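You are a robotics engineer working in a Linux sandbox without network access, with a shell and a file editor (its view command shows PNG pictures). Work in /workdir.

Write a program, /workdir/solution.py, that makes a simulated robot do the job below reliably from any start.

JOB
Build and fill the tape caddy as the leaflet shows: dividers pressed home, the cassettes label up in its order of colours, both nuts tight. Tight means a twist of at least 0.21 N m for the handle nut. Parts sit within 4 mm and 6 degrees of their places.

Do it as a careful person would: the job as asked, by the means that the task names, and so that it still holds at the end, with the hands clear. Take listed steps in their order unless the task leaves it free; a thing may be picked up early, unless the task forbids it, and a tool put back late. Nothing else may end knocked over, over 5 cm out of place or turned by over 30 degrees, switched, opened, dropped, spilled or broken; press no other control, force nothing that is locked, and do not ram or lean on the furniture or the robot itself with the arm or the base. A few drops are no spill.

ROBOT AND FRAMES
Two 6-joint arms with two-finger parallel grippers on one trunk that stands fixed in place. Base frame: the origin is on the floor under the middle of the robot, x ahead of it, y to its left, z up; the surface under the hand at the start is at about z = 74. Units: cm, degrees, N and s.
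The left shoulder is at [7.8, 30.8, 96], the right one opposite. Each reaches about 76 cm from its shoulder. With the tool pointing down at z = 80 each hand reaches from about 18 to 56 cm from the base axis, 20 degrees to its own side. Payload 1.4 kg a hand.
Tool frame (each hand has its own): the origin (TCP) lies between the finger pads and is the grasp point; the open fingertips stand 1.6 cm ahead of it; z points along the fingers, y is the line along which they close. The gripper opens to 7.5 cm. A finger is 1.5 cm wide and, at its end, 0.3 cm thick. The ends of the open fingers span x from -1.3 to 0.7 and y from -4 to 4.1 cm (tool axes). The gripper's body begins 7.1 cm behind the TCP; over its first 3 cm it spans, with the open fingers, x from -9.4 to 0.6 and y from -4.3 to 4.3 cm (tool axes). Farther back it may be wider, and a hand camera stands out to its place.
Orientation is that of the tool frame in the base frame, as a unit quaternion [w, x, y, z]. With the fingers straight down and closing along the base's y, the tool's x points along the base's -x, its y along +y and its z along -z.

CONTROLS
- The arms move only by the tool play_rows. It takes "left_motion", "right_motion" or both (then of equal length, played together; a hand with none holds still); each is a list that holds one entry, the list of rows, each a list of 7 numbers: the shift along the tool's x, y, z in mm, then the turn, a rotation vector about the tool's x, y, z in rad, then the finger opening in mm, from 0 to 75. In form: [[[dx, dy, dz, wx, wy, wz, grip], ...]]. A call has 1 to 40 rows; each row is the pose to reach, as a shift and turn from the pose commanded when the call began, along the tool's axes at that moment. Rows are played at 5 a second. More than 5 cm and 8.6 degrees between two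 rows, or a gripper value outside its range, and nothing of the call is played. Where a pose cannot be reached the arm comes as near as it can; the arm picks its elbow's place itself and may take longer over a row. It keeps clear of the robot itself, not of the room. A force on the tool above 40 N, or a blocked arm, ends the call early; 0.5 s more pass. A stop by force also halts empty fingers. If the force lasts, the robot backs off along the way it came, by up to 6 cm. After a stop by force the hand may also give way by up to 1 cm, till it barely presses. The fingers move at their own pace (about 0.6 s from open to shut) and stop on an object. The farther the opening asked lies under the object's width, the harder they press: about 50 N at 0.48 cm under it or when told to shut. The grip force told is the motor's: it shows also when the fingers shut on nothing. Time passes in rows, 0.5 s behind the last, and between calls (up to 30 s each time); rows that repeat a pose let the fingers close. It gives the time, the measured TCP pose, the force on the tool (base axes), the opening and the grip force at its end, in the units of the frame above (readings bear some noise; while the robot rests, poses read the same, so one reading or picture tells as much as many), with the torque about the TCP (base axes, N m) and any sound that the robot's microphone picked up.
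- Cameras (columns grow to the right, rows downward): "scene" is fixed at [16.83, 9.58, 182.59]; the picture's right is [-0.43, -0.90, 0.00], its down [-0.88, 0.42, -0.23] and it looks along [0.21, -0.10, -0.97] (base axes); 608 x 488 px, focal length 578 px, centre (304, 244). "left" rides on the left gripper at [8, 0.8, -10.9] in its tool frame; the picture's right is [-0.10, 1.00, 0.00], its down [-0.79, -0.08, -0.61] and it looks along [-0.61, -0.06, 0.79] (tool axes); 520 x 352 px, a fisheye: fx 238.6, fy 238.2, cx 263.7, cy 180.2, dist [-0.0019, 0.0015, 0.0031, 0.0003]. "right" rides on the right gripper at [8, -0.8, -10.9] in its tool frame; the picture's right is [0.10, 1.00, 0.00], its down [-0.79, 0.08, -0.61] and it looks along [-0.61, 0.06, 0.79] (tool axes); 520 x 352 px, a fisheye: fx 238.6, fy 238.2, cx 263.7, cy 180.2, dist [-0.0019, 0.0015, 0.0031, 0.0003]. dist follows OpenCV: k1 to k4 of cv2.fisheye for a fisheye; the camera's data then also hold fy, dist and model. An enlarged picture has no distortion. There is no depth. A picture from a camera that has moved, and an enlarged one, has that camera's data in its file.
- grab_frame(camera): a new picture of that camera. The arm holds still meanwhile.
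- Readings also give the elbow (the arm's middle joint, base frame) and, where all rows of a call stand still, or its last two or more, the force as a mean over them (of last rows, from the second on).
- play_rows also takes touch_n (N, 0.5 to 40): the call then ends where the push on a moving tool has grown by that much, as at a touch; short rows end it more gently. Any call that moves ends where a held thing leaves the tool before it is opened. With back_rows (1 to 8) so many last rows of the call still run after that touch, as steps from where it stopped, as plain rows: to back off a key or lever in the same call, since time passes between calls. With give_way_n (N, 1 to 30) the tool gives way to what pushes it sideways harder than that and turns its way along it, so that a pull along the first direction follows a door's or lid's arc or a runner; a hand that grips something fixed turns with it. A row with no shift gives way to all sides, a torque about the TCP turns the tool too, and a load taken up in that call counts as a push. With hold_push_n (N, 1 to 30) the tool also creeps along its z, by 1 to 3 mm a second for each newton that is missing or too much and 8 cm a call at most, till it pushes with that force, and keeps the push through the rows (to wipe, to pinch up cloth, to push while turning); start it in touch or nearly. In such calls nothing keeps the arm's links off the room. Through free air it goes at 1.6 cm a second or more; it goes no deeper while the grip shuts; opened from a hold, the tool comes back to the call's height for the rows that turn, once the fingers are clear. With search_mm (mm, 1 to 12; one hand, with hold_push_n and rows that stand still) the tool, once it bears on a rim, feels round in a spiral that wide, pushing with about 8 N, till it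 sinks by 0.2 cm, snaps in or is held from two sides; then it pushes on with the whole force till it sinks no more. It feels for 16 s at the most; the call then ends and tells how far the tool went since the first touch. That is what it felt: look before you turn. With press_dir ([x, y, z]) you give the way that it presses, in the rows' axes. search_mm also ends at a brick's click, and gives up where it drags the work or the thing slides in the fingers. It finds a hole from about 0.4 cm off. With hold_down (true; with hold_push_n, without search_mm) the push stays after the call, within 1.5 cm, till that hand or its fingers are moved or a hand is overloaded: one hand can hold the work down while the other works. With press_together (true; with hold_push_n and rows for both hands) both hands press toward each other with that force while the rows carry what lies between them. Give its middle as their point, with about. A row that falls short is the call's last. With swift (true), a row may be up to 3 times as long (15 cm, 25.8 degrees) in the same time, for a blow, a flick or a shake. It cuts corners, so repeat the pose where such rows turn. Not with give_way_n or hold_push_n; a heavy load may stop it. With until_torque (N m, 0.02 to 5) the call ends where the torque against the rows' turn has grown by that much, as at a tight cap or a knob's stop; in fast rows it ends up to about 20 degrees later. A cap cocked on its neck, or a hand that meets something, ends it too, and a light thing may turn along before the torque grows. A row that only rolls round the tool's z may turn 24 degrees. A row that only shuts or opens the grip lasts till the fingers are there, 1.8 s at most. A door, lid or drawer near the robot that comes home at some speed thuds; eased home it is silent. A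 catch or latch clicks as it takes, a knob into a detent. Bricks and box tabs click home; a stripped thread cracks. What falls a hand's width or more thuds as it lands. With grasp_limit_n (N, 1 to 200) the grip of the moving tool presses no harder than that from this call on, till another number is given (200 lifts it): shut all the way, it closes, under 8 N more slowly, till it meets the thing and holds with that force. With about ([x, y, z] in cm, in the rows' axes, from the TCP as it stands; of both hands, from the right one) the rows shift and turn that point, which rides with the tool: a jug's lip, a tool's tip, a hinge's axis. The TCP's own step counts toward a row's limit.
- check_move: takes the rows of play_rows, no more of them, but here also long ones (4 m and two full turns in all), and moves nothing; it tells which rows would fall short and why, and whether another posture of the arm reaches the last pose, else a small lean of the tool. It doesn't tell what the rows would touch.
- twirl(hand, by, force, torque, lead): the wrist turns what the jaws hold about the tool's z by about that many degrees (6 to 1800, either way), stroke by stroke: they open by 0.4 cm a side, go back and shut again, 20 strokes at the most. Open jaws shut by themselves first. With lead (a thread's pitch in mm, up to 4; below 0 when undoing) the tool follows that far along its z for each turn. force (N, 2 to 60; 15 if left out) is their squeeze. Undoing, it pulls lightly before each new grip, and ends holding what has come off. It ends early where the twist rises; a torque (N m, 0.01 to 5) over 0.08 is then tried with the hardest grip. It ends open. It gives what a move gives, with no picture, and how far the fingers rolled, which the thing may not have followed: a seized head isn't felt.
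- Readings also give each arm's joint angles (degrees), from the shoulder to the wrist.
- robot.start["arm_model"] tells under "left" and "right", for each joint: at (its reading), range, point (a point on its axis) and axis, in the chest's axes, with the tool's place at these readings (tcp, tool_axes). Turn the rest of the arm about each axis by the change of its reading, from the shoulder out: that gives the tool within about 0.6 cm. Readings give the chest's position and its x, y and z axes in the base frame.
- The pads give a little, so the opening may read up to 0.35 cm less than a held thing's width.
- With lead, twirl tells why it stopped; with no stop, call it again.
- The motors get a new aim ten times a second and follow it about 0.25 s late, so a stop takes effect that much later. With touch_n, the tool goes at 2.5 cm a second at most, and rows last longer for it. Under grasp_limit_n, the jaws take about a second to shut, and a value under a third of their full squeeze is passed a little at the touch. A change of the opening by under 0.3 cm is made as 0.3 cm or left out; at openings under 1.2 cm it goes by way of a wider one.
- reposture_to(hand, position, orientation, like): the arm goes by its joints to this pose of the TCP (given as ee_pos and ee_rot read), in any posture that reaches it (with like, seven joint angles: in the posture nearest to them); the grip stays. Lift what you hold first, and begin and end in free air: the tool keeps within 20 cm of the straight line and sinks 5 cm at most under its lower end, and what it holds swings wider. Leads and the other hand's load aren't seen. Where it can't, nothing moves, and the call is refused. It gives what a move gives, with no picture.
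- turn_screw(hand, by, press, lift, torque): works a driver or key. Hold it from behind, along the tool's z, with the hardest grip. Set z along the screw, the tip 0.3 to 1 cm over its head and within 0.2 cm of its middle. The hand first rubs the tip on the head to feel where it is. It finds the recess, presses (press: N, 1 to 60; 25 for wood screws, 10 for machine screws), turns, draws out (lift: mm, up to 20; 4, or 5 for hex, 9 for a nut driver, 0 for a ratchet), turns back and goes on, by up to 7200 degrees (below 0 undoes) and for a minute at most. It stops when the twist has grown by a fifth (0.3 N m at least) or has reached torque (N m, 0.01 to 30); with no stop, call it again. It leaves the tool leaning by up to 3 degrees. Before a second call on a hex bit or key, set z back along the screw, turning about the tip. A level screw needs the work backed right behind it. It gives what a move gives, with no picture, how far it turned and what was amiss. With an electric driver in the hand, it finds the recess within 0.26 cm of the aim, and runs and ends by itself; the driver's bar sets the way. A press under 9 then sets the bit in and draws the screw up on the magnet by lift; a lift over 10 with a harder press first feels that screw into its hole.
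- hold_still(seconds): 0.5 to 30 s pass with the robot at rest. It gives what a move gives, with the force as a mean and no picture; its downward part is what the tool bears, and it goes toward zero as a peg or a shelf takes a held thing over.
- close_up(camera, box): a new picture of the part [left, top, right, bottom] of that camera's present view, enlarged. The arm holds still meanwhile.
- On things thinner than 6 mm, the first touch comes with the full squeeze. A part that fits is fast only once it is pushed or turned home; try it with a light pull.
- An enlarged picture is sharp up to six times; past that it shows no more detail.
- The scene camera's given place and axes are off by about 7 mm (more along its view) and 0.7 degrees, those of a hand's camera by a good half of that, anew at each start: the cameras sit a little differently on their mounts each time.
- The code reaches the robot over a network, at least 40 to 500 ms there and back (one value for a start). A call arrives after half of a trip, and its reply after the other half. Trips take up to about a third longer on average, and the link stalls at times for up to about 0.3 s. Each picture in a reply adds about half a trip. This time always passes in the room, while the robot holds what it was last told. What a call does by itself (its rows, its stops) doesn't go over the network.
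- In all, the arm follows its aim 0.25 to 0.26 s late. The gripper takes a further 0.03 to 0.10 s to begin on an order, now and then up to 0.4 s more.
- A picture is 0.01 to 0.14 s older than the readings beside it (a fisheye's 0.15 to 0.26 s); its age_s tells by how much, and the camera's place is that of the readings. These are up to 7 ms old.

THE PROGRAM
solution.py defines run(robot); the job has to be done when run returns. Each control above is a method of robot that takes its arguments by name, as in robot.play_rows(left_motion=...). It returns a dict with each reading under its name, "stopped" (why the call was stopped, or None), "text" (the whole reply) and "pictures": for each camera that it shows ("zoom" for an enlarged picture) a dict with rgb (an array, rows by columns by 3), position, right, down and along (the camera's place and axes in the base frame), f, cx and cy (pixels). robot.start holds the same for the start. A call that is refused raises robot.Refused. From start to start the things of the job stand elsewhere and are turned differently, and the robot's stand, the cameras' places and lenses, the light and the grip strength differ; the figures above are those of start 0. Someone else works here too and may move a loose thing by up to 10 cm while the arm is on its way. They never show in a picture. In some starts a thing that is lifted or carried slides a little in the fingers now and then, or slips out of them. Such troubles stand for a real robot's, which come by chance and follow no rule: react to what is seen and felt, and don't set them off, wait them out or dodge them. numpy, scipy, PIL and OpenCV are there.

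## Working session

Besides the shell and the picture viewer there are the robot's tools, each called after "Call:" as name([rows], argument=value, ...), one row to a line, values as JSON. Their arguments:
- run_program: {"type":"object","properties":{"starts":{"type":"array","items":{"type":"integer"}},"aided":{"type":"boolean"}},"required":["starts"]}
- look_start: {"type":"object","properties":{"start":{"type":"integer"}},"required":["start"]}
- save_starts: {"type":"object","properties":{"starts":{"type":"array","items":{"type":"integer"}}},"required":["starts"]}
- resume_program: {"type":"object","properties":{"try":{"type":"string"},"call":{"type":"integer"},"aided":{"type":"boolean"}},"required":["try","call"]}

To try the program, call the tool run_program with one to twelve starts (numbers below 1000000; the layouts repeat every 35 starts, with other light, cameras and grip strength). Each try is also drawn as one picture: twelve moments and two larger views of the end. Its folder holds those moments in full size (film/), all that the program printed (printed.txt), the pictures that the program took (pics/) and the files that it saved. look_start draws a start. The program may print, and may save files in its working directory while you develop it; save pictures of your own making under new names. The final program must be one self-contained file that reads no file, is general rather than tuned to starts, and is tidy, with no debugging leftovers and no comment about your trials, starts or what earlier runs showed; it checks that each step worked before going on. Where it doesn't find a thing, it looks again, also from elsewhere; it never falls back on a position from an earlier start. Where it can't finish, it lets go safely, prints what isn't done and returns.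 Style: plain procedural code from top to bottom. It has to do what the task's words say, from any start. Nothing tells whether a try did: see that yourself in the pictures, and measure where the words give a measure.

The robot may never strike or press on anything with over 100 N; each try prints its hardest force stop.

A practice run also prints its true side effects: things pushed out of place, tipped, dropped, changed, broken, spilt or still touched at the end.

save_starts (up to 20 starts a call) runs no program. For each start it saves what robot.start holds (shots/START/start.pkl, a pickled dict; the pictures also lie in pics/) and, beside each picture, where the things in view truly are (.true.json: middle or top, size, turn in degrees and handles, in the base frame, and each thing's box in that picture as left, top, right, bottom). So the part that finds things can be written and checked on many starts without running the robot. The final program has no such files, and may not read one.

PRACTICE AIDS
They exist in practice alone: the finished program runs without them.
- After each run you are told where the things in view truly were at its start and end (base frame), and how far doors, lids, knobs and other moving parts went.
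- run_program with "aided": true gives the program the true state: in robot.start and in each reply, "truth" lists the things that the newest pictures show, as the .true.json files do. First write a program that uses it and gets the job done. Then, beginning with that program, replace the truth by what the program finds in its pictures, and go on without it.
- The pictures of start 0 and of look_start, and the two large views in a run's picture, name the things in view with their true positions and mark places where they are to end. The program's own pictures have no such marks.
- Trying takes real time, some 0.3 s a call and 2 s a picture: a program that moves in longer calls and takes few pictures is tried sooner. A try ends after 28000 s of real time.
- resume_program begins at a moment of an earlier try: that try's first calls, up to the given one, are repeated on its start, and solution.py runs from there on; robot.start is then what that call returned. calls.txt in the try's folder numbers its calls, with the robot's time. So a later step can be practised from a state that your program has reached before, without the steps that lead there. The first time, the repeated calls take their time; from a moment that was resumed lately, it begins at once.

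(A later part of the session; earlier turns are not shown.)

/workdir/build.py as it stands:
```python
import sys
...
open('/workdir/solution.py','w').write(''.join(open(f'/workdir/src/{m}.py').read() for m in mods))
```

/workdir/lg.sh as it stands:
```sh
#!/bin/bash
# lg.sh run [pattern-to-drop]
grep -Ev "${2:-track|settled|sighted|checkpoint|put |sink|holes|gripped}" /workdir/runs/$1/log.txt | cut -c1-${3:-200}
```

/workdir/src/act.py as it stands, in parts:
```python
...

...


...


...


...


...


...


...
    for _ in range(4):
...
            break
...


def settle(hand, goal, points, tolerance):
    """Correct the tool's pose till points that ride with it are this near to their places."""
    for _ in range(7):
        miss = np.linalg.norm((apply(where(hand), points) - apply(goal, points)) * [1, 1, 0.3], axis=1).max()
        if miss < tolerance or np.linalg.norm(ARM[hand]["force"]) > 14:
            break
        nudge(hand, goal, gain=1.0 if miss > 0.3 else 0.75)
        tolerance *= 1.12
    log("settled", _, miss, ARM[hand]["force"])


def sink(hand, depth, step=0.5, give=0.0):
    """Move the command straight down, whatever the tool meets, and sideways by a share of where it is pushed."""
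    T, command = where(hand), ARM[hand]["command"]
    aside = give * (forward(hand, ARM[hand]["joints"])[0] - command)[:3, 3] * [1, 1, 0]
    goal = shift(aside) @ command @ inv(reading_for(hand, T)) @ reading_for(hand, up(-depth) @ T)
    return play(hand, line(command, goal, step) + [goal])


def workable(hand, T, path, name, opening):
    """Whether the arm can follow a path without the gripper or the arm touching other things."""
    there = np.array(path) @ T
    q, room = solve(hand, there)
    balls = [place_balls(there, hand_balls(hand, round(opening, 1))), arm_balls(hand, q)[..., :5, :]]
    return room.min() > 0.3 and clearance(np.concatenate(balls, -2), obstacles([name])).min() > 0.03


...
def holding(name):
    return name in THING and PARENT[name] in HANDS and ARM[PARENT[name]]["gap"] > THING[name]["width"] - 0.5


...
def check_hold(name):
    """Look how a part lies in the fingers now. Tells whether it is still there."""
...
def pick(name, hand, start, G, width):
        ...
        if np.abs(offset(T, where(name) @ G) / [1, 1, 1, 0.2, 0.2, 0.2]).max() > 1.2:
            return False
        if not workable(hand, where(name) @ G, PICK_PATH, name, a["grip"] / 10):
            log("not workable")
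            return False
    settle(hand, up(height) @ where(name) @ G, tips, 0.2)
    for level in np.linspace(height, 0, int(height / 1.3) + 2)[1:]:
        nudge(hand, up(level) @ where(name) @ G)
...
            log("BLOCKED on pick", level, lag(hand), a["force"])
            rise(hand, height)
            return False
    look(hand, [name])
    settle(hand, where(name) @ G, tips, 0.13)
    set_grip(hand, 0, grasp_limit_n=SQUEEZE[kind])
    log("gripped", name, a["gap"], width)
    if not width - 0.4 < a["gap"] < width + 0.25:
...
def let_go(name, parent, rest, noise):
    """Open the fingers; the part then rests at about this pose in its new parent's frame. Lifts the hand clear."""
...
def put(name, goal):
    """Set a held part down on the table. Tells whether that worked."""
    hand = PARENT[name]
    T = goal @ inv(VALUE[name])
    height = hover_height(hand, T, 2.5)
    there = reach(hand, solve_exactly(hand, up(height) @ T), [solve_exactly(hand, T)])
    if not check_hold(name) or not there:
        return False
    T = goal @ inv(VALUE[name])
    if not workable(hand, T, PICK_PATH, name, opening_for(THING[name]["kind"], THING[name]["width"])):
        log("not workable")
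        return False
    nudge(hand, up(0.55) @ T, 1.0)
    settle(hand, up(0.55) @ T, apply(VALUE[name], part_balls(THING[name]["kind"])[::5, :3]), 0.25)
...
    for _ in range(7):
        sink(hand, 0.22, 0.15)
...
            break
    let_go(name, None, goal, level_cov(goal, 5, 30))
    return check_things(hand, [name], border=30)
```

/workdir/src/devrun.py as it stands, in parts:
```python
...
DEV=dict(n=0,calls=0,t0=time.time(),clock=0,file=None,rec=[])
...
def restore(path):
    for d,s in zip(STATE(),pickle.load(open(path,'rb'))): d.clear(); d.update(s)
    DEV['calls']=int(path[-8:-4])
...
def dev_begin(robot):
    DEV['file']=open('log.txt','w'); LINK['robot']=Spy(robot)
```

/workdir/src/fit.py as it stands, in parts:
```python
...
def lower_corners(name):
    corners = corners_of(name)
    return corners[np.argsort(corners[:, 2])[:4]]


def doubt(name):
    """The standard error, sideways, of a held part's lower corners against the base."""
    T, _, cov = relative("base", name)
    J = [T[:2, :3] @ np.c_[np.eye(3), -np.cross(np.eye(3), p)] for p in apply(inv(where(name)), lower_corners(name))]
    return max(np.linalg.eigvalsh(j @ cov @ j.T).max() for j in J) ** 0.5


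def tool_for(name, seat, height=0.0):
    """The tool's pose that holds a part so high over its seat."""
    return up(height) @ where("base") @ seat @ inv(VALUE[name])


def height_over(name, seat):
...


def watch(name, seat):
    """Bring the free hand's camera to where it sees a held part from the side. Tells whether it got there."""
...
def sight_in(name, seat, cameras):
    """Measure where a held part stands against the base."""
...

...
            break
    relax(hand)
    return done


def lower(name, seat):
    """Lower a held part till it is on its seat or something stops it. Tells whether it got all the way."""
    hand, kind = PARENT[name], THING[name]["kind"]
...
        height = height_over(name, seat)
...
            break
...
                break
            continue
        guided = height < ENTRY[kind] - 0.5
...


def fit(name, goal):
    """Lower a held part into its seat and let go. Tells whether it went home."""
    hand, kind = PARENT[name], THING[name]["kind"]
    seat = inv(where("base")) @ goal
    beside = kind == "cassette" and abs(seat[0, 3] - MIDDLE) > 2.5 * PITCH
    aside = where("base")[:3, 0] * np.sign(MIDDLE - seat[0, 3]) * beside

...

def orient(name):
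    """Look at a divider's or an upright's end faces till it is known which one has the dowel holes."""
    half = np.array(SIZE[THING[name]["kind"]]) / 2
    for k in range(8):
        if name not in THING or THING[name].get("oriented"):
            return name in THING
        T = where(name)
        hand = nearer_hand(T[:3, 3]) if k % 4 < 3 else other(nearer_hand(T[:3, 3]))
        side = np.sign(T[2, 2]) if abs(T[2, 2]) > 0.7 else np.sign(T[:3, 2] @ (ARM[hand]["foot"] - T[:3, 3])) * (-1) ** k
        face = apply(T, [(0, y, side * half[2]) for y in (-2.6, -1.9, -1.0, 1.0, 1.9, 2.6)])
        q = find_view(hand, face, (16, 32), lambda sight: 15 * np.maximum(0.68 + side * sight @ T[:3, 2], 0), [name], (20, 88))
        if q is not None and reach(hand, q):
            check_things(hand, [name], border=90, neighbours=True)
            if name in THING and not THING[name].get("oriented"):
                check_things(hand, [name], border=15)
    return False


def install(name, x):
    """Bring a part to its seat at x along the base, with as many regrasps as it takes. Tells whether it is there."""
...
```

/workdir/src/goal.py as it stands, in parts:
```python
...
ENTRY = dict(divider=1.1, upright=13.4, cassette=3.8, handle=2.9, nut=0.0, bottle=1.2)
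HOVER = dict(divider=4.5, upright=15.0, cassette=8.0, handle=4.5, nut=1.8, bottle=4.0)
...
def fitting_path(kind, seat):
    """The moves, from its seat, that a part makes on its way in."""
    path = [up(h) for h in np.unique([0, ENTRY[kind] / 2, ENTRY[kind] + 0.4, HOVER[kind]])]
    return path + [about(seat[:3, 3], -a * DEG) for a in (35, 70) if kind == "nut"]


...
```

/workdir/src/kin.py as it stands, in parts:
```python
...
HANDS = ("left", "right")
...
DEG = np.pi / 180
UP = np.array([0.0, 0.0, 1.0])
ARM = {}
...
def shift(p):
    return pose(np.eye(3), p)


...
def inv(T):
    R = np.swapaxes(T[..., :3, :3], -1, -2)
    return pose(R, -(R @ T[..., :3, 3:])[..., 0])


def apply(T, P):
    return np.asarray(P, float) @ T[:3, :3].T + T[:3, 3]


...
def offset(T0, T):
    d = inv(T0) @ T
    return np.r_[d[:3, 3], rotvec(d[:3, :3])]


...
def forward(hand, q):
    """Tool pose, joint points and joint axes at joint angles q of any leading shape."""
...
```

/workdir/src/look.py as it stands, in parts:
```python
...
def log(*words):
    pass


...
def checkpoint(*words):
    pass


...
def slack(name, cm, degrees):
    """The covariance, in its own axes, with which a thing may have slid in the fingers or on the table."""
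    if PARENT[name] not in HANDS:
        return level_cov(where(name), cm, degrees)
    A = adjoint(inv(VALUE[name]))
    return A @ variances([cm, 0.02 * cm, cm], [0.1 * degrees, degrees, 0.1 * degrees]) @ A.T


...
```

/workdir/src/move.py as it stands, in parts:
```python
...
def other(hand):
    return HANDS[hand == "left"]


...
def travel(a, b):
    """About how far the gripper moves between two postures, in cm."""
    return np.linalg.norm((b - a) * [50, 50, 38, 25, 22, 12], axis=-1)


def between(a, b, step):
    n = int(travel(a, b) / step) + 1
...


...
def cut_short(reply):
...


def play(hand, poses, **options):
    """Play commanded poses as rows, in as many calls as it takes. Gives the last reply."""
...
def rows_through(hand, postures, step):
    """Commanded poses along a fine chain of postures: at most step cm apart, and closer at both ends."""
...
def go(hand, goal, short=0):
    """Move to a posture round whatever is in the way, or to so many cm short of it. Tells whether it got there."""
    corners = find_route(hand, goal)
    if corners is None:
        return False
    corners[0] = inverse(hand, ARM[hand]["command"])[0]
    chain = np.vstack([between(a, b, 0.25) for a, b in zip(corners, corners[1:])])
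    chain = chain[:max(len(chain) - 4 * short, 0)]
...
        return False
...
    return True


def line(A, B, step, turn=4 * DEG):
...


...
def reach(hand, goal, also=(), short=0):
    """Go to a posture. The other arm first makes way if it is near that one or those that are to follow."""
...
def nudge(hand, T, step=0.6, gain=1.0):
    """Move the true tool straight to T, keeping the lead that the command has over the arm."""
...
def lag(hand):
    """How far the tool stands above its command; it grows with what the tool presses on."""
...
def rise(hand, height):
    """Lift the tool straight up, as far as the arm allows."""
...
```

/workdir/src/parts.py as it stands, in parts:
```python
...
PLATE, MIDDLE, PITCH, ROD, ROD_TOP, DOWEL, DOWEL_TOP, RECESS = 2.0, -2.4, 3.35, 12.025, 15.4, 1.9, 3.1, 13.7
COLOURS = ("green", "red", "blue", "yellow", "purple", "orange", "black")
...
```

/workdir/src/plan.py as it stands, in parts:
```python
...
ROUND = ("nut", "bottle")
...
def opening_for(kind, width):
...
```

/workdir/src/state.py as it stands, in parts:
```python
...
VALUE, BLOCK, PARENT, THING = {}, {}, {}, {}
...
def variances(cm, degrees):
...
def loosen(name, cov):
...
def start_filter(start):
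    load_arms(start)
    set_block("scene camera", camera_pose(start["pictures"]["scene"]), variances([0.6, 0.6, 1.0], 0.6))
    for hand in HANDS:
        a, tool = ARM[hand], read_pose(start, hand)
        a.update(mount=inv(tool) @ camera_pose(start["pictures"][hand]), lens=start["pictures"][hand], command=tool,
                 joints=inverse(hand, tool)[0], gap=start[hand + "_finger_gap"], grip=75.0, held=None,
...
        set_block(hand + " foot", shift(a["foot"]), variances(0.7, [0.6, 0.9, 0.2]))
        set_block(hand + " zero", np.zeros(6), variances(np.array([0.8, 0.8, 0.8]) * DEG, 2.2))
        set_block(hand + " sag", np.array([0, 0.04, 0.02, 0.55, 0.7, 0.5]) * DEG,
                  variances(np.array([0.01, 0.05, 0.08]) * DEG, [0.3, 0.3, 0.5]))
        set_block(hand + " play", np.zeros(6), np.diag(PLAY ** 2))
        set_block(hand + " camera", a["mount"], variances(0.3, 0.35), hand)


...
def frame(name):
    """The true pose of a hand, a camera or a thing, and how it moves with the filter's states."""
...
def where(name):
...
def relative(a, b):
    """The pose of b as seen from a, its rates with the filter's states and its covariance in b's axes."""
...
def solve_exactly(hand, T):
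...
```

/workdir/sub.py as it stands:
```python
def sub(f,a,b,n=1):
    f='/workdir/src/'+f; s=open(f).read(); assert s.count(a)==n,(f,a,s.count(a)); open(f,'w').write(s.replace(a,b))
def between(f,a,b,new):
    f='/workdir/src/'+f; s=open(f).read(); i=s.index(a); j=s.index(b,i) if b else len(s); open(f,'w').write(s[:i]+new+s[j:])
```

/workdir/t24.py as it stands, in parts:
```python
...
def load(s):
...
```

```bash
cd /workdir && python - <<'E'
from sub import *
sub('state.py','claims=[], force=np.zeros(3))','claims=[], force=np.zeros(3), unrest=[2.0])')
sub('move.py','''    return len(chain) == 0 or not cut_short(play(hand, rows_through(hand, chain, 3.0 if ARM[hand]["held"] else 4.2)))''',
'''    if len(chain) and cut_short(play(hand, rows_through(hand, chain, 3.0 if ARM[hand]["held"] else 4.2))):
        return False
    ARM[hand]["unrest"] = ARM[hand]["unrest"][-30:] + [abs(ARM[hand]["force"][2])]
    return True''')
between('act.py','def load(hand):','def settle','''STIFFNESS = np.array([4.0, 3.6, 3.6, 0.23, 0.25, 0.2]) / DEG


def feel(hand):
    """What the arm reads now, to be compared with later readings."""
    return np.clip(ARM[hand]["force"][2], -3, 3) / 2, min(lag(hand), 0.4)


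def touching(hand, free=(0.0, 0.0), more=0.0):
    """Whether the tool bears on something, by a force beyond what the joints' friction shows in free air."""
    least = max(3.5, 3 * np.median(ARM[hand]["unrest"])) + more
    return ARM[hand]["force"][2] > free[0] + least and lag(hand) > free[1] + 0.05 or lag(hand) > free[1] + 0.9


def levers(hand, q, point):
    """The joints' torques, in N m, for each newton along x, y and z at a point given in the tool frame."""
    T, points, axes = forward(hand, q)
    return np.cross(axes, (apply(T, point) - points) / 100)


def bent(hand):
    """How far the load bends the arm upward, which its motors don't read."""
    lever = levers(hand, ARM[hand]["joints"], 0 * UP)[:, 2]
    return 100 * lever @ (VALUE[hand + " sag"] * lever) * max(ARM[hand]["force"][2] - 1.5, 0)


def push(hand, rest, point, force):
    """Command the soft joints beyond a posture so that a point of the tool pushes straight down with a force."""
    low, high = ARM[hand]["range"].T + np.array([[0.02], [-0.02]])
    T = forward(hand, np.clip(rest - force * levers(hand, rest, point)[:, 2] / STIFFNESS, low, high))[0]
    return play(hand, line(ARM[hand]["command"], T, 0.4, 2 * DEG) + [T])


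def relax(hand):
    """Take the command back to where the arm is, till it hardly presses."""
    for _ in range(4):
        T = forward(hand, ARM[hand]["joints"])[0]
        if np.linalg.norm(ARM[hand]["force"]) < 4 and np.abs(offset(T, ARM[hand]["command"])[3:]).max() < DEG:
            break
        play(hand, line(ARM[hand]["command"], T, 0.5) + [T])


''')
sub('act.py','if load(hand) > 8:','if touching(hand, more=3):')
sub('act.py','''    if load(hand) > 4:
        sink(hand, 0.05 - lag(hand))
''','''    relax(hand)
''')
sub('act.py','''    free = load(hand)
    for _ in range(7):
        sink(hand, 0.22, 0.15)
        log("put", where(name)[2, 3] - goal[2, 3], lag(hand), ARM[hand]["force"], load(hand) - free)
        if load(hand) > free + 4 or where(name)[2, 3] < goal[2, 3] - 0.12:''','''    free = feel(hand)
    for _ in range(7):
        sink(hand, 0.22, 0.15)
        log("put", where(name)[2, 3] - goal[2, 3], lag(hand), ARM[hand]["force"])
        if touching(hand, free) or where(name)[2, 3] < goal[2, 3] - 0.12:''')
sub('fit.py','''    return relative("base", name)[0][2, 3] - seat[2, 3]
''','''    return relative("base", name)[0][2, 3] - seat[2, 3] + bent(PARENT[name])
''')
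between('fit.py','def lower(name, seat):','def orient','''def bear_down(name, seat, forces, travel):
    """Push a held part straight down, harder and harder, till it snaps home or gives way by travel.
    Tells whether it did either."""
    hand, top = PARENT[name], height_over(name, seat)
    rest = ARM[hand]["joints"]
    for force in forces:
        reply = push(hand, rest, VALUE[name][:3, 3], force)
        done = bool(reply.get("heard")) or height_over(name, seat) < top - travel
        log("push", force, height_over(name, seat), ARM[hand]["force"], reply.get("heard"))
        if done or reply["stopped"] or ARM[hand]["force"][2] > 31:
            break
    relax(hand)
    return done


def lower(name, seat):
    """Lower a held part till it is on its seat or something stops it. Tells whether it got all the way."""
    hand, kind = PARENT[name], THING[name]["kind"]
    free = feel(hand)
    for _ in range(36):
        height = height_over(name, seat)
        if not holding(name) or height < -0.12:
            break
        if touching(hand, free):
            if height < 0.4 or not bear_down(name, seat, (5, 10), 0.3):
                break
            continue
        guided = height < ENTRY[kind] - 0.5
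        sink(hand, np.clip(height - 1.3, 0.3, 1.3) if guided else 0.28, 0.3, 0.4 * guided)
        log("sink", lag(hand), ARM[hand]["force"], offset(seat, relative("base", name)[0]) * [10, 10, 10, 57, 57, 57])
    return holding(name) and height_over(name, seat) < 0.45


def fit(name, goal):
    """Lower a held part into its seat and let go. Tells whether it went home."""
    hand, kind = PARENT[name], THING[name]["kind"]
    seat = inv(where("base")) @ goal
    beside = kind == "cassette" and abs(seat[0, 3] - MIDDLE) > 2.5 * PITCH
    aside = where("base")[:3, 0] * np.sign(MIDDLE - seat[0, 3]) * beside

    def line_up(height, tolerance, off):
        settle(hand, shift(off) @ tool_for(name, seat, height), apply(inv(where(hand)), lower_corners(name)), tolerance)

    q = solve_exactly(hand, shift(1.2 * aside) @ tool_for(name, seat, HOVER[kind]))
    there = reach(hand, q, [solve_exactly(hand, tool_for(name, seat))])
    if not check_hold(name) or not there:
        return False
    if not workable(hand, tool_for(name, seat), fitting_path(kind, goal), name, opening_for(kind, THING[name]["width"])):
        log("not workable")
        return False
    sight_in(name, seat, [hand])
    line_up(HOVER[kind], 0.25, aside)
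    nudge(hand, shift(0.35 * aside) @ tool_for(name, seat, ENTRY[kind] + 0.55), 0.8)
    for attempt, off in enumerate([(0, 0), (0, 0), (0, 0.17), (0, -0.17), (0, 0), (0.14, 0), (-0.14, 0)]):
        if off == (0, 0):
            sight_in(name, seat, [hand, "scene"])
            if (attempt or doubt(name) > 0.03) and watch(name, seat):
                sight_in(name, seat, [other(hand)])
        line_up(ENTRY[kind] + 0.35, 0.06, where("base")[:3, :2] @ off)
        if lower(name, seat):
            snapped = kind == "divider" and bear_down(name, seat, range(8, 50, 5), 1.0)
            let_go(name, "base", seat, variances(0.08, 0.8 if kind not in ROUND else [0.8, 0.8, 30]))
            sight_in(name, seat, [hand])
            log("FITTED", name, snapped, offset(seat, VALUE[name]) * [10, 10, 10, 57, 57, 57])
            return True
        if holding(name):
            log("BLOCKED", name, height_over(name, seat))
            sink(hand, height_over(name, seat) - max(lag(hand), 0.2) - ENTRY[kind] - 0.55)
            loosen("base", slack("base", 0.05, 0.15))
        if not check_hold(name) or np.abs(offset(seat, relative("base", name)[0])[3:]).max() > 0.4:
            break
    if holding(name):
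        rise(hand, HOVER[kind] - ENTRY[kind])
    return False


''')
E
cat > src/exp6.py <<'E'
def run(robot):
    dev_begin(robot); restore('/workdir/runs/017_start0/state0689.pkl'); DEV['dump']=1
    for h in HANDS: ARM[h]['unrest']=[1.0]
    try:
        for k,name in enumerate(COLOURS):
            log('INSTALL',name,install(name,MIDDLE+PITCH*(k-3))); checkpoint()
        log('INSTALL',install('handle',MIDDLE)); checkpoint()
    except Exception: log(traceback.format_exc())
E
python build.py devrun exp6; ls runs/017_start0/state*
```

```text
runs/017_start0/state0199.pkl
runs/017_start0/state0279.pkl
runs/017_start0/state0392.pkl
runs/017_start0/state0499.pkl
runs/017_start0/state0569.pkl
runs/017_start0/state0634.pkl
runs/017_start0/state0689.pkl
```

Call:
resume_program(try="017_start0", call=689)

```text
start 0: the program ran to its end; ended at 1632 s after 413 calls; force stops 0; side effects: none; picture: runs/019_start0/film.png
truly, at the start (base frame, cm): caddy base middle [45.0, -1.0, 81.7], turned -90.0 degrees; caddy upright middle [44.5, -25.1, 79.2], turned -116.0 degrees; caddy upright middle [44.5, -33.1, 79.2], turned -112.0 degrees; caddy handle middle [32.9, -5.9, 74.8], turned 80.0 degrees; head cleaner bottle middle [31.7, -24.2, 77.7], turned -170.0 degrees; green cassette middle [36.6, 28.6, 78.0], turned -83.0 degrees; red cassette middle [35.3, 38.4, 78.0], turned -83.0 degrees; blue cassette middle [37.4, 22.0, 78.0], turned -83.0 degrees; yellow cassette middle [36.1, 31.8, 78.0], turned -83.0 degrees; purple cassette middle [34.9, 41.6, 78.0], turned -83.0 degrees; orange cassette middle [37.0, 25.3, 78.0], turned -83.0 degrees; black cassette middle [35.7, 35.1, 78.0], turned -83.0 degrees; tape divider middle [38.0,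 -24.4, 74.7], turned 0.0 degrees; tape divider middle [54.5, -38.0, 74.7], turned 166.0 degrees; tape divider middle [31.2, -31.5, 74.7], turned -102.0 degrees; tape divider middle [57.1, 4.8, 74.7], turned 44.0 degrees
truly, at the end (base frame, cm): caddy base middle [45.4, -1.0, 81.7], turned -89.0 degrees; caddy upright middle [45.6, -10.6, 81.2], turned -89.0 degrees; caddy upright middle [45.2, 13.5, 81.2], turned -89.0 degrees; caddy handle middle [45.4, 1.4, 87.3], turned 91.0 degrees; head cleaner bottle middle [31.7, -24.2, 77.7], turned -170.0 degrees; green cassette middle [45.1, 11.5, 79.4], turned -89.0 degrees; red cassette middle [45.2, 8.1, 79.4], turned -89.0 degrees; blue cassette middle [45.3, 4.9, 79.4], turned -89.0 degrees; yellow cassette middle [45.3, 1.5, 79.4], turned -89.0 degrees; purple cassette middle [45.4, -1.9, 79.4], turned -89.0 degrees; orange cassette middle [45.4, -5.2, 79.4], turned -89.0 degrees; black cassette middle [45.4, -8.5, 79.4], turned -89.0 degrees; tape divider middle [45.2, 9.8, 77.9], turned -88.0 degrees; tape divider middle [45.5, -6.9, 77.9], turned -89.0 degrees; tape divider middle [45.3, 6.5, 77.9], turned -89.0 degrees; tape divider middle [45.4, 3.1, 77.9], turned -89.0 degrees
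```

```bash
cd /workdir && ./lg.sh 019_start0
```

```text
[689 0s 1] PLAN green 2.34 [('left', 1.7, [46.2, 11.9, 79.5])]
[726 1130s 3] push 5 0.881 [0.1 0.5 5.2] None
[727 1131s 3] push 10 0.842 [ 1.5 -0.5 13.7] None
[728 1134s 3] BLOCKED green 0.881
[748 1159s 3] push 5 0.9 [-0.2 -0.4  8.9] None
[749 1161s 3] push 10 0.788 [ 1.   0.2 14.2] None
[751 1164s 3] BLOCKED green 0.882
[774 1193s 4] FITTED green False [-0.88 -0.2   0.02  0.2  -0.3   0.04]
[774 1193s 4] INSTALL green True
[774 1193s 4] PLAN red 1.92 [('left', 1.7, [46.3, 8.7, 79.4])]
[819 1253s 6] FITTED red False [ 0.9  -0.42 -0.18  0.14 -0.08 -0.03]
[819 1253s 6] INSTALL red True
[819 1253s 6] PLAN blue 1.9 [('left', 1.7, [46.3, 5.3, 79.4])]
[862 1313s 8] FITTED blue False [ 0.13  0.44 -0.15  0.1  -0.11  0.16]
[862 1313s 8] INSTALL blue True
[862 1313s 8] PLAN yellow 1.92 [('left', 1.7, [46.3, 1.9, 79.4])]
[897 1361s 10] push 5 0.7 [-1.3  1.3  3.7] None
[898 1363s 10] push 10 0.513 [ 2.2  0.1 10.2] None
[902 1368s 10] push 5 0.00113 [-1.8  1.   3.2] None
[908 1374s 10] FITTED yellow False [-0.17  0.09 -0.58  0.23  0.04  0.01]
[908 1374s 10] INSTALL yellow True
[908 1374s 10] PLAN purple 1.69 [('left', 1.7, [46.4, -1.5, 79.5])]
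[951 1431s 12] FITTED purple False [-0.3   0.41 -0.29  0.14 -0.07  0.31]
[951 1431s 12] INSTALL purple True
[951 1431s 12] PLAN orange 1.75 [('left', 1.7, [46.4, -4.8, 79.5])]
[995 1488s 14] FITTED orange False [-0.6  -0.15 -0.08 -0.1  -0.3   0.29]
[995 1488s 14] INSTALL orange True
[995 1488s 15] PLAN black 3.97 [('left', 1.7, [54.0, 42.0, 77.4]), ('left', 1.7, [46.4, -8.1, 79.5])]
[1019 1526s 17] PLAN black 1.97 [('left', 1.7, [46.4, -8.1, 79.5])]
[1062 1580s 18] FITTED black False [-1.07 -0.3   0.06 -0.05 -0.36 -0.  ]
[1062 1580s 18] INSTALL black True
[1062 1580s 19] PLAN handle 1.91 [('left', 2.6, [46.3, 1.9, 87.3])]
[1102 1632s 20] FITTED handle False [ 0.52 -0.04 -0.23 -0.09  0.05  0.02]
[1102 1632s 20] INSTALL True
```

```bash
cd /workdir && grep -E "sink|sighted|BLOCKED|settled" runs/019_start0/log.txt | awk '{ $2="";$3=""; print}' | sed -n 3,62p | cut -c1-110; cd runs/019_start0; ls o07[0-6]*.jpg o1[01]*.jpg | tr '\n' ' '
```

```text
[711   sighted left doubt 0.036 [ 0.95 -0.27 8.03 -0.39 0.73 -0.34]
[712   settled 1 0.0659 [0.8 0.3 0.3]
[715   sighted left doubt 0.030 [ 0.6 -0.16 4.45 0.11 -0.59 0.31]
[716   sighted scene doubt 0.029 [ 0.61 -0.16 4.45 0.1 -0.58 0.33]
[718   settled 2 0.0522 [-0.3 -0.1 -1.1]
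[719   sink -0.00127 [ 0.4 0.5 -0.1] [ 0.06 -0.82 38.57 -0.18 0.13 -0.04]
[720   sink 0.0689 [ 0.4 0.7 -1. ] [-0.13 -0.46 36.33 -0.29 0.24 -0.01]
[721   sink -0.0209 [-0.1 0.6 0. ] [ 0.53 -0.95 32.78 -0.15 0.16 -0.15]
[722   sink -0.0602 [-0.6 -0.1 -0.6] [-1.2 -2.35 19.24 -0.28 0.23 -0.01]
[723   sink -0.086 [ 0.5 -0.4 -0.7] [-1.77 -2.62 12.86 -0.17 0.13 -0.03]
[724   sink 0.0241 [1. 0.3 0.5] [-1.78 -3.29 10.99 -0.14 0.12 -0.03]
[725   sink 0.134 [-0.5 0.2 4.6] [-1.72 -3.32 9.21 -0.03 0.01 -0.06]
[728   BLOCKED green 0.881
[732   sighted left doubt 0.035 [-0.25 -0.64 3.74 -3.06 0.38 0.05]
[733   sighted scene doubt 0.034 [-0.25 -0.64 3.74 -3.06 0.39 0.05]
[736   sighted right doubt 0.026 [-0.25 -0.7 3.75 -3.13 0.37 0.1 ]
[739   settled 3 0.0284 [ 1. -0.3 -1.1]
[740   sink -0.044 [-0.7 0.3 0.3] [ 0.12 0.19 40.52 0.34 -0.07 0.11]
[741   sink -0.0938 [2.2 0.3 0. ] [-0.17 -0.31 37.1 0.24 0.04 0.14]
[742   sink -0.0636 [-0.5 0.6 -0.3] [-0.2 -0.12 34.73 0.35 -0.07 0.12]
[743   sink -0.0534 [-0.2 0.4 0.7] [ 0.49 -0.2 32.02 0.35 0.07 0.04]
[744   sink -0.122 [0.2 0.3 0. ] [ 0.16 -0.82 18.2 0.25 0.06 0.04]
[745   sink 0.00775 [-0.9 0.1 0.3] [-0.26 -1.58 14.31 0.25 0.06 0.04]
[746   sink 0.028 [0.6 0.1 0. ] [-0.38 -2.54 11.51 0.26 0.06 0.04]
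[747   sink 0.0382 [-0.4 0.4 3.7] [-0.84 -3.8 8.62 0.26 0.09 -0.07]
[751   BLOCKED green 0.882
[756   settled 3 0.0762 [ 1.7 -0.9 -1.2]
[757   sink -0.179 [ 0.6 -0.5 -0.6] [ 0.2 1.32 40.87 0.18 0.01 0.08]
[758   sink -0.109 [ 0.4 0.5 -0.8] [ 0.02 1.58 38.88 0.28 -0.03 0.19]
[759   sink -0.108 [-0.6 -0.7 -0.1] [ 0.18 1.69 36.08 0.28 0.01 0.08]
[760   sink -0.0282 [-0.1 -0.6 0.4] [-0.21 1.61 34.09 0.28 -0.03 0.19]
[761   sink -0.058 [ 0.2 -0.1 -0.1] [ 0.46 1.62 30.99 0.28 0.01 0.09]
[762   sink -0.087 [-0.1 -0.3 -0.2] [-0.3 0.43 17.7 0.29 0. 0.09]
[763   sink -0.106 [ 0. -0.8 -0.6] [-0.59 -0.03 12.81 0.29 -0.04 0.19]
[764   sink -0.166 [-0.7 0.5 -0.4] [-0.58 -1.2 9.22 0.29 0.04 -0.02]
[765   sink -0.106 [-0.2 0. -0.4] [-1.38 -2.01 6.72 0.19 0.15 0.02]
[766   sink -0.126 [ 0. 0.8 -1.1] [-1.59 -2.04 3.63 0.29 -0. 0.09]
[767   sink -0.0553 [ 0.7 -1.2 0.4] [-1.83 -2.21 1.6 0.54 -0.11 0.06]
[768   sink 0.115 [-1.6 -0.1 4.9] [-1.57 -1.3 0.56 0.79 -0.08 -0.04]
[774   sighted left doubt 0.061 [-0.09 -0.02 0. 0.2 -0.3 0.04]
[778   settled 0 0.13 [ 1.5 0.7 -1.1]
[783   settled 1 0.0481 [-2. 0.1 1.1]
[790   sighted left doubt 0.028 [-0.11 0.1 8.08 0.27 0.09 -0.46]
[790   settled 0 0.202 [-0.2 0.2 -0.1]
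[793   sighted left doubt 0.024 [ 0.03 -0.33 4.36 -0.14 -0.2 -0.01]
[794   sighted scene doubt 0.024 [ 0.03 -0.34 4.36 -0.12 -0.19 0. ]
[799   settled 5 0.0936 [ 0.1 -0.1 -1.5]
[800   sink -0.237 [ 2.8 -1.2 0.2] [-0.35 -0.07 39.46 -0.09 -0.22 0.26]
[801   sink -0.207 [-0.9 0.4 -1. ] [-0.55 -0.03 36.95 -0.09 -0.21 0.15]
[802   sink 0.0131 [ 1.3 0. -0.2] [ 0.28 1.38 36.39 0.14 -0.2 0.05]
[803   sink 0.00308 [ 0.8 -1.5 0.5] [-0.23 0.54 33.48 0.15 -0.2 0.05]
[804   sink 0.103 [ 1. 0.1 -0.4] [-0.33 0.65 31.67 0.15 -0.2 0.05]
[805   sink 0.123 [-0.7 -0.1 0.1] [ 0.22 1.48 18.86 0.27 -0.32 0.04]
[806   sink 0.139 [0.1 0.2 0.1] [ 0.1 1.27 13.19 0.39 -0.32 0.04]
[807   sink 0.179 [ 0. 0.1 -0.4] [-0.01 0.88 10.59 0.39 -0.32 0.04]
[808   sink 0.0394 [-0.4 -0.4 0.2] [-0.51 0.53 6.15 0.28 -0.21 0.05]
[809   sink -0.0806 [-2.5 1.7 -1.2] [-0.74 -0.12 1.91 0.16 -0.21 0.05]
[810   sink 0.0293 [ 1.1 -0.1 2.1] [-0.37 0.21 0.07 0.39 -0.32 0.04]
[811   sink 0.239 [ 2.7 -0.9 6.5] [-0.58 0.31 -0.83 0.39 -0.32 0.04]
[819   sighted left doubt 0.052 [ 0.09 -0.04 -0.02 0.14 -0.08 -0.03]
o0702.jpg o0707.jpg o0709.jpg o0710.jpg o0711.jpg o0714.jpg o0715.jpg o0716.jpg o0730.jpg o0731.jpg o0732.jpg o0733.jpg o0735.jpg o0736.jpg o0753.jpg o1004.jpg o1007.jpg o1009.jpg o1019.jpg o1021.jpg o1023.jpg o1029.jpg o1033.jpg o1035.jpg o1036.jpg o1037.jpg o1040.jpg o1041.jpg o1042.jpg o1061.jpg o1062.jpg o1064.jpg o1066.jpg o1071.jpg o1074.jpg o1076.jpg o1077.jpg o1078.jpg o1080.jpg o1081.jpg o1082.jpg o1084.jpg o1085.jpg o1101.jpg o1102.jpg 
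```

```bash
cd /workdir && ls && wc -l src/*.py && cat build.py && cat src/act.py
```

```text
build.py
dev.py
gridov.py
lg.sh
mont.py
old
pics
plot.py
runs
shots
show_truth.py
solution.py
src
start0
sub.py
t1.py
t10.py
t11.py
t12.py
t13.py
t14.py
t15.py
t16.py
t17.py
t18.py
t19.py
t2.py
t20.py
t21.py
t22.py
t23.py
t24.py
t3.py
t30.py
t31.py
t32.py
t4.py
t5.py
t6.py
t7.py
t8.py
t9.py
topview.py
v
   204 src/act.py
    54 src/cam.py
    58 src/coll.py
    40 src/devcal.py
    12 src/devcal_fn.py
    39 src/devmove.py
    46 src/devrun.py
    17 src/devtruth.py
    67 src/exp0.py
    41 src/exp1.py
    31 src/exp2.py
    25 src/exp3.py
    18 src/exp4.py
     5 src/exp5.py
     8 src/exp6.py
    15 src/exp7.py
    17 src/exp8.py
   206 src/find.py
   160 src/fit.py
    34 src/goal.py
   156 src/kin.py
   249 src/look.py
   253 src/move.py
   141 src/parts.py
   192 src/plan.py
   109 src/shapes.py
   154 src/state.py
   146 src/survey.py
   126 src/track.py
  2623 total
import sys
mods='kin state cam shapes parts track look find move plan goal survey act fit'.split()+sys.argv[1:]
open('/workdir/solution.py','w').write(''.join(open(f'/workdir/src/{m}.py').read() for m in mods))


# ---------------------------------------------------------------- picking up and putting down

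SQUEEZE = dict(divider=200, upright=200, handle=200, cassette=20, nut=30, bottle=12)
LAST_SEEN = {}


STIFFNESS = np.array([4.0, 3.6, 3.6, 0.23, 0.25, 0.2]) / DEG


def feel(hand):
    """What the arm reads now, to be compared with later readings."""
    return np.clip(ARM[hand]["force"][2], -3, 3) / 2, min(lag(hand), 0.4)


def touching(hand, free=(0.0, 0.0), more=0.0):
    """Whether the tool bears on something, by a force beyond what the joints' friction shows in free air."""
    least = max(3.5, 3 * np.median(ARM[hand]["unrest"])) + more
    return ARM[hand]["force"][2] > free[0] + least and lag(hand) > free[1] + 0.05 or lag(hand) > free[1] + 0.9


def levers(hand, q, point):
    """The joints' torques, in N m, for each newton along x, y and z at a point given in the tool frame."""
    T, points, axes = forward(hand, q)
    return np.cross(axes, (apply(T, point) - points) / 100)


def bent(hand):
    """How far the load bends the arm upward, which its motors don't read."""
    lever = levers(hand, ARM[hand]["joints"], 0 * UP)[:, 2]
    return 100 * lever @ (VALUE[hand + " sag"] * lever) * max(ARM[hand]["force"][2] - 1.5, 0)


def push(hand, rest, point, force):
    """Command the soft joints beyond a posture so that a point of the tool pushes straight down with a force."""
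    low, high = ARM[hand]["range"].T + np.array([[0.02], [-0.02]])
    T = forward(hand, np.clip(rest - force * levers(hand, rest, point)[:, 2] / STIFFNESS, low, high))[0]
    return play(hand, line(ARM[hand]["command"], T, 0.4, 2 * DEG) + [T])


def relax(hand):
    """Take the command back to where the arm is, till it hardly presses."""
    for _ in range(4):
        T = forward(hand, ARM[hand]["joints"])[0]
        if np.linalg.norm(ARM[hand]["force"]) < 4 and np.abs(offset(T, ARM[hand]["command"])[3:]).max() < DEG:
            break
        play(hand, line(ARM[hand]["command"], T, 0.5) + [T])


def settle(hand, goal, points, tolerance):
    """Correct the tool's pose till points that ride with it are this near to their places."""
    for _ in range(7):
        miss = np.linalg.norm((apply(where(hand), points) - apply(goal, points)) * [1, 1, 0.3], axis=1).max()
        if miss < tolerance or np.linalg.norm(ARM[hand]["force"]) > 14:
            break
        nudge(hand, goal, gain=1.0 if miss > 0.3 else 0.75)
        tolerance *= 1.12
    log("settled", _, miss, ARM[hand]["force"])


def sink(hand, depth, step=0.5, give=0.0):
    """Move the command straight down, whatever the tool meets, and sideways by a share of where it is pushed."""
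    T, command = where(hand), ARM[hand]["command"]
    aside = give * (forward(hand, ARM[hand]["joints"])[0] - command)[:3, 3] * [1, 1, 0]
    goal = shift(aside) @ command @ inv(reading_for(hand, T)) @ reading_for(hand, up(-depth) @ T)
    return play(hand, line(command, goal, step) + [goal])


def workable(hand, T, path, name, opening):
    """Whether the arm can follow a path without the gripper or the arm touching other things."""
    there = np.array(path) @ T
    q, room = solve(hand, there)
    balls = [place_balls(there, hand_balls(hand, round(opening, 1))), arm_balls(hand, q)[..., :5, :]]
    return room.min() > 0.3 and clearance(np.concatenate(balls, -2), obstacles([name])).min() > 0.03


def hover_height(hand, T, least):
    """The lowest height over a tool pose at which the hand is in free air, or the freest within reach."""
    heights = least + np.arange(0, 7, 0.75)
    q, room = solve(hand, up(heights) @ T)
    gap = clearance(place_balls(up(heights) @ T, carried_balls(hand)), obstacles(), 1.5)
    return heights[np.argmax(np.where(np.minimum.accumulate(room) > 0.5, gap, -9))]


def holding(name):
    return name in THING and PARENT[name] in HANDS and ARM[PARENT[name]]["gap"] > THING[name]["width"] - 0.5


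def forget(name):
    """A thing isn't where it was thought to be: from now on its place is unknown."""
    log("LOST", name)
    LAST_SEEN[name] = where(name)[:3, 3] * [1, 1, 0] + TABLE * UP
    if PARENT[name] in HANDS:
        ARM[PARENT[name]].update(held=None, grip=75.0)
    PARENT[name] = None
    del THING[name]


def check_things(camera, names, **options):
    """Look, and forget the things that are gone. Tells whether all are still there."""
    gone = [name for name, verdict in look(camera, names, holes=True, **options).items()
            if verdict is False and PARENT[name] is None and name not in ("base", "rack")]
    for name in gone:
        forget(name)
    return not gone


def check_hold(name):
    """Look how a part lies in the fingers now. Tells whether it is still there."""
    if not holding(name):
        forget(name)
        return False
    loosen(name, slack(name, 0.04, 0.5))
    look(PARENT[name], [name], holes=True)
    return True


def pick(name, hand, start, G, width):
    """Grip a part and lift it. Tells whether that worked."""
    kind, a = THING[name]["kind"], ARM[hand]
    turn_block(name, pose((inv(where(name)) @ start)[:3, :3], 0 * UP) if kind in ROUND else np.eye(4))
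    a["grip"] = 10 * opening_for(kind, width)
    tips = np.array([(0, s * a["grip"] / 20, 1.5) for s in (-1, 1)])
    for short in (12, 0):
        T = where(name) @ G
        height = hover_height(hand, T, 2.0)
        if not reach(hand, solve_exactly(hand, up(height) @ T), [solve_exactly(hand, T)], short):
            return False
        loosen(name, slack(name, 0.03, 0.3))
        if not check_things(hand, [name], neighbours=True, border=120 if short else 30):
            return False
        if np.abs(offset(T, where(name) @ G) / [1, 1, 1, 0.2, 0.2, 0.2]).max() > 1.2:
            return False
        if not workable(hand, where(name) @ G, PICK_PATH, name, a["grip"] / 10):
            log("not workable")
            return False
    settle(hand, up(height) @ where(name) @ G, tips, 0.2)
    for level in np.linspace(height, 0, int(height / 1.3) + 2)[1:]:
        nudge(hand, up(level) @ where(name) @ G)
        if touching(hand, more=3):
            log("BLOCKED on pick", level, lag(hand), a["force"])
            rise(hand, height)
            return False
    look(hand, [name])
    settle(hand, where(name) @ G, tips, 0.13)
    set_grip(hand, 0, grasp_limit_n=SQUEEZE[kind])
    log("gripped", name, a["gap"], width)
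    if not width - 0.4 < a["gap"] < width + 0.25:
        set_grip(hand, opening_for(kind, width))
        loosen(name, slack(name, 0.4, 6))
        rise(hand, height)
        return False
    take_hold(name, hand, width)
    rise(hand, 8.5 if kind == "cassette" else 3.5)
    return check_hold(name)


def take_hold(name, hand, width):
    """Tell the filter that the fingers have shut on a part, which lies flat and centred between them."""
    attach(name, hand)
    ARM[hand]["held"], THING[name]["width"] = name, width
    T = VALUE[name]
    A = adjoint(inv(T))
    loosen(name, A @ variances([0.03, 0.3, 0.03], [3, 0.6, 3]) @ A.T)
    axis = T[:3, np.argmax(np.abs(T[1, :3]))]
    T = pose(rot(np.cross(axis * np.sign(axis[1]), [0, 1, 0])), 0 * UP) @ T
    observe(hand, name, shift([0, -T[1, 3], 0]) @ T, A @ variances([5, 0.04, 5], [0.4, 30, 0.4]) @ A.T)


def let_go(name, parent, rest, noise):
    """Open the fingers; the part then rests at about this pose in its new parent's frame. Lifts the hand clear."""
    hand = PARENT[name]
    relax(hand)
    attach(name, parent)
    loosen(name, variances(0.1, 1.5))
    observe(parent, name, rest, noise)
    ARM[hand]["held"] = None
    set_grip(hand, opening_for(THING[name]["kind"], THING[name]["width"]))
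    rise(hand, hover_height(hand, where(hand), 3.0) + 0.5)


def put(name, goal):
    """Set a held part down on the table. Tells whether that worked."""
    hand = PARENT[name]
    T = goal @ inv(VALUE[name])
    height = hover_height(hand, T, 2.5)
    there = reach(hand, solve_exactly(hand, up(height) @ T), [solve_exactly(hand, T)])
    if not check_hold(name) or not there:
        return False
    T = goal @ inv(VALUE[name])
    if not workable(hand, T, PICK_PATH, name, opening_for(THING[name]["kind"], THING[name]["width"])):
        log("not workable")
        return False
    nudge(hand, up(0.55) @ T, 1.0)
    settle(hand, up(0.55) @ T, apply(VALUE[name], part_balls(THING[name]["kind"])[::5, :3]), 0.25)
    free = feel(hand)
    for _ in range(7):
        sink(hand, 0.22, 0.15)
        log("put", where(name)[2, 3] - goal[2, 3], lag(hand), ARM[hand]["force"])
        if touching(hand, free) or where(name)[2, 3] < goal[2, 3] - 0.12:
            break
    let_go(name, None, goal, level_cov(goal, 5, 30))
    return check_things(hand, [name], border=30)
```

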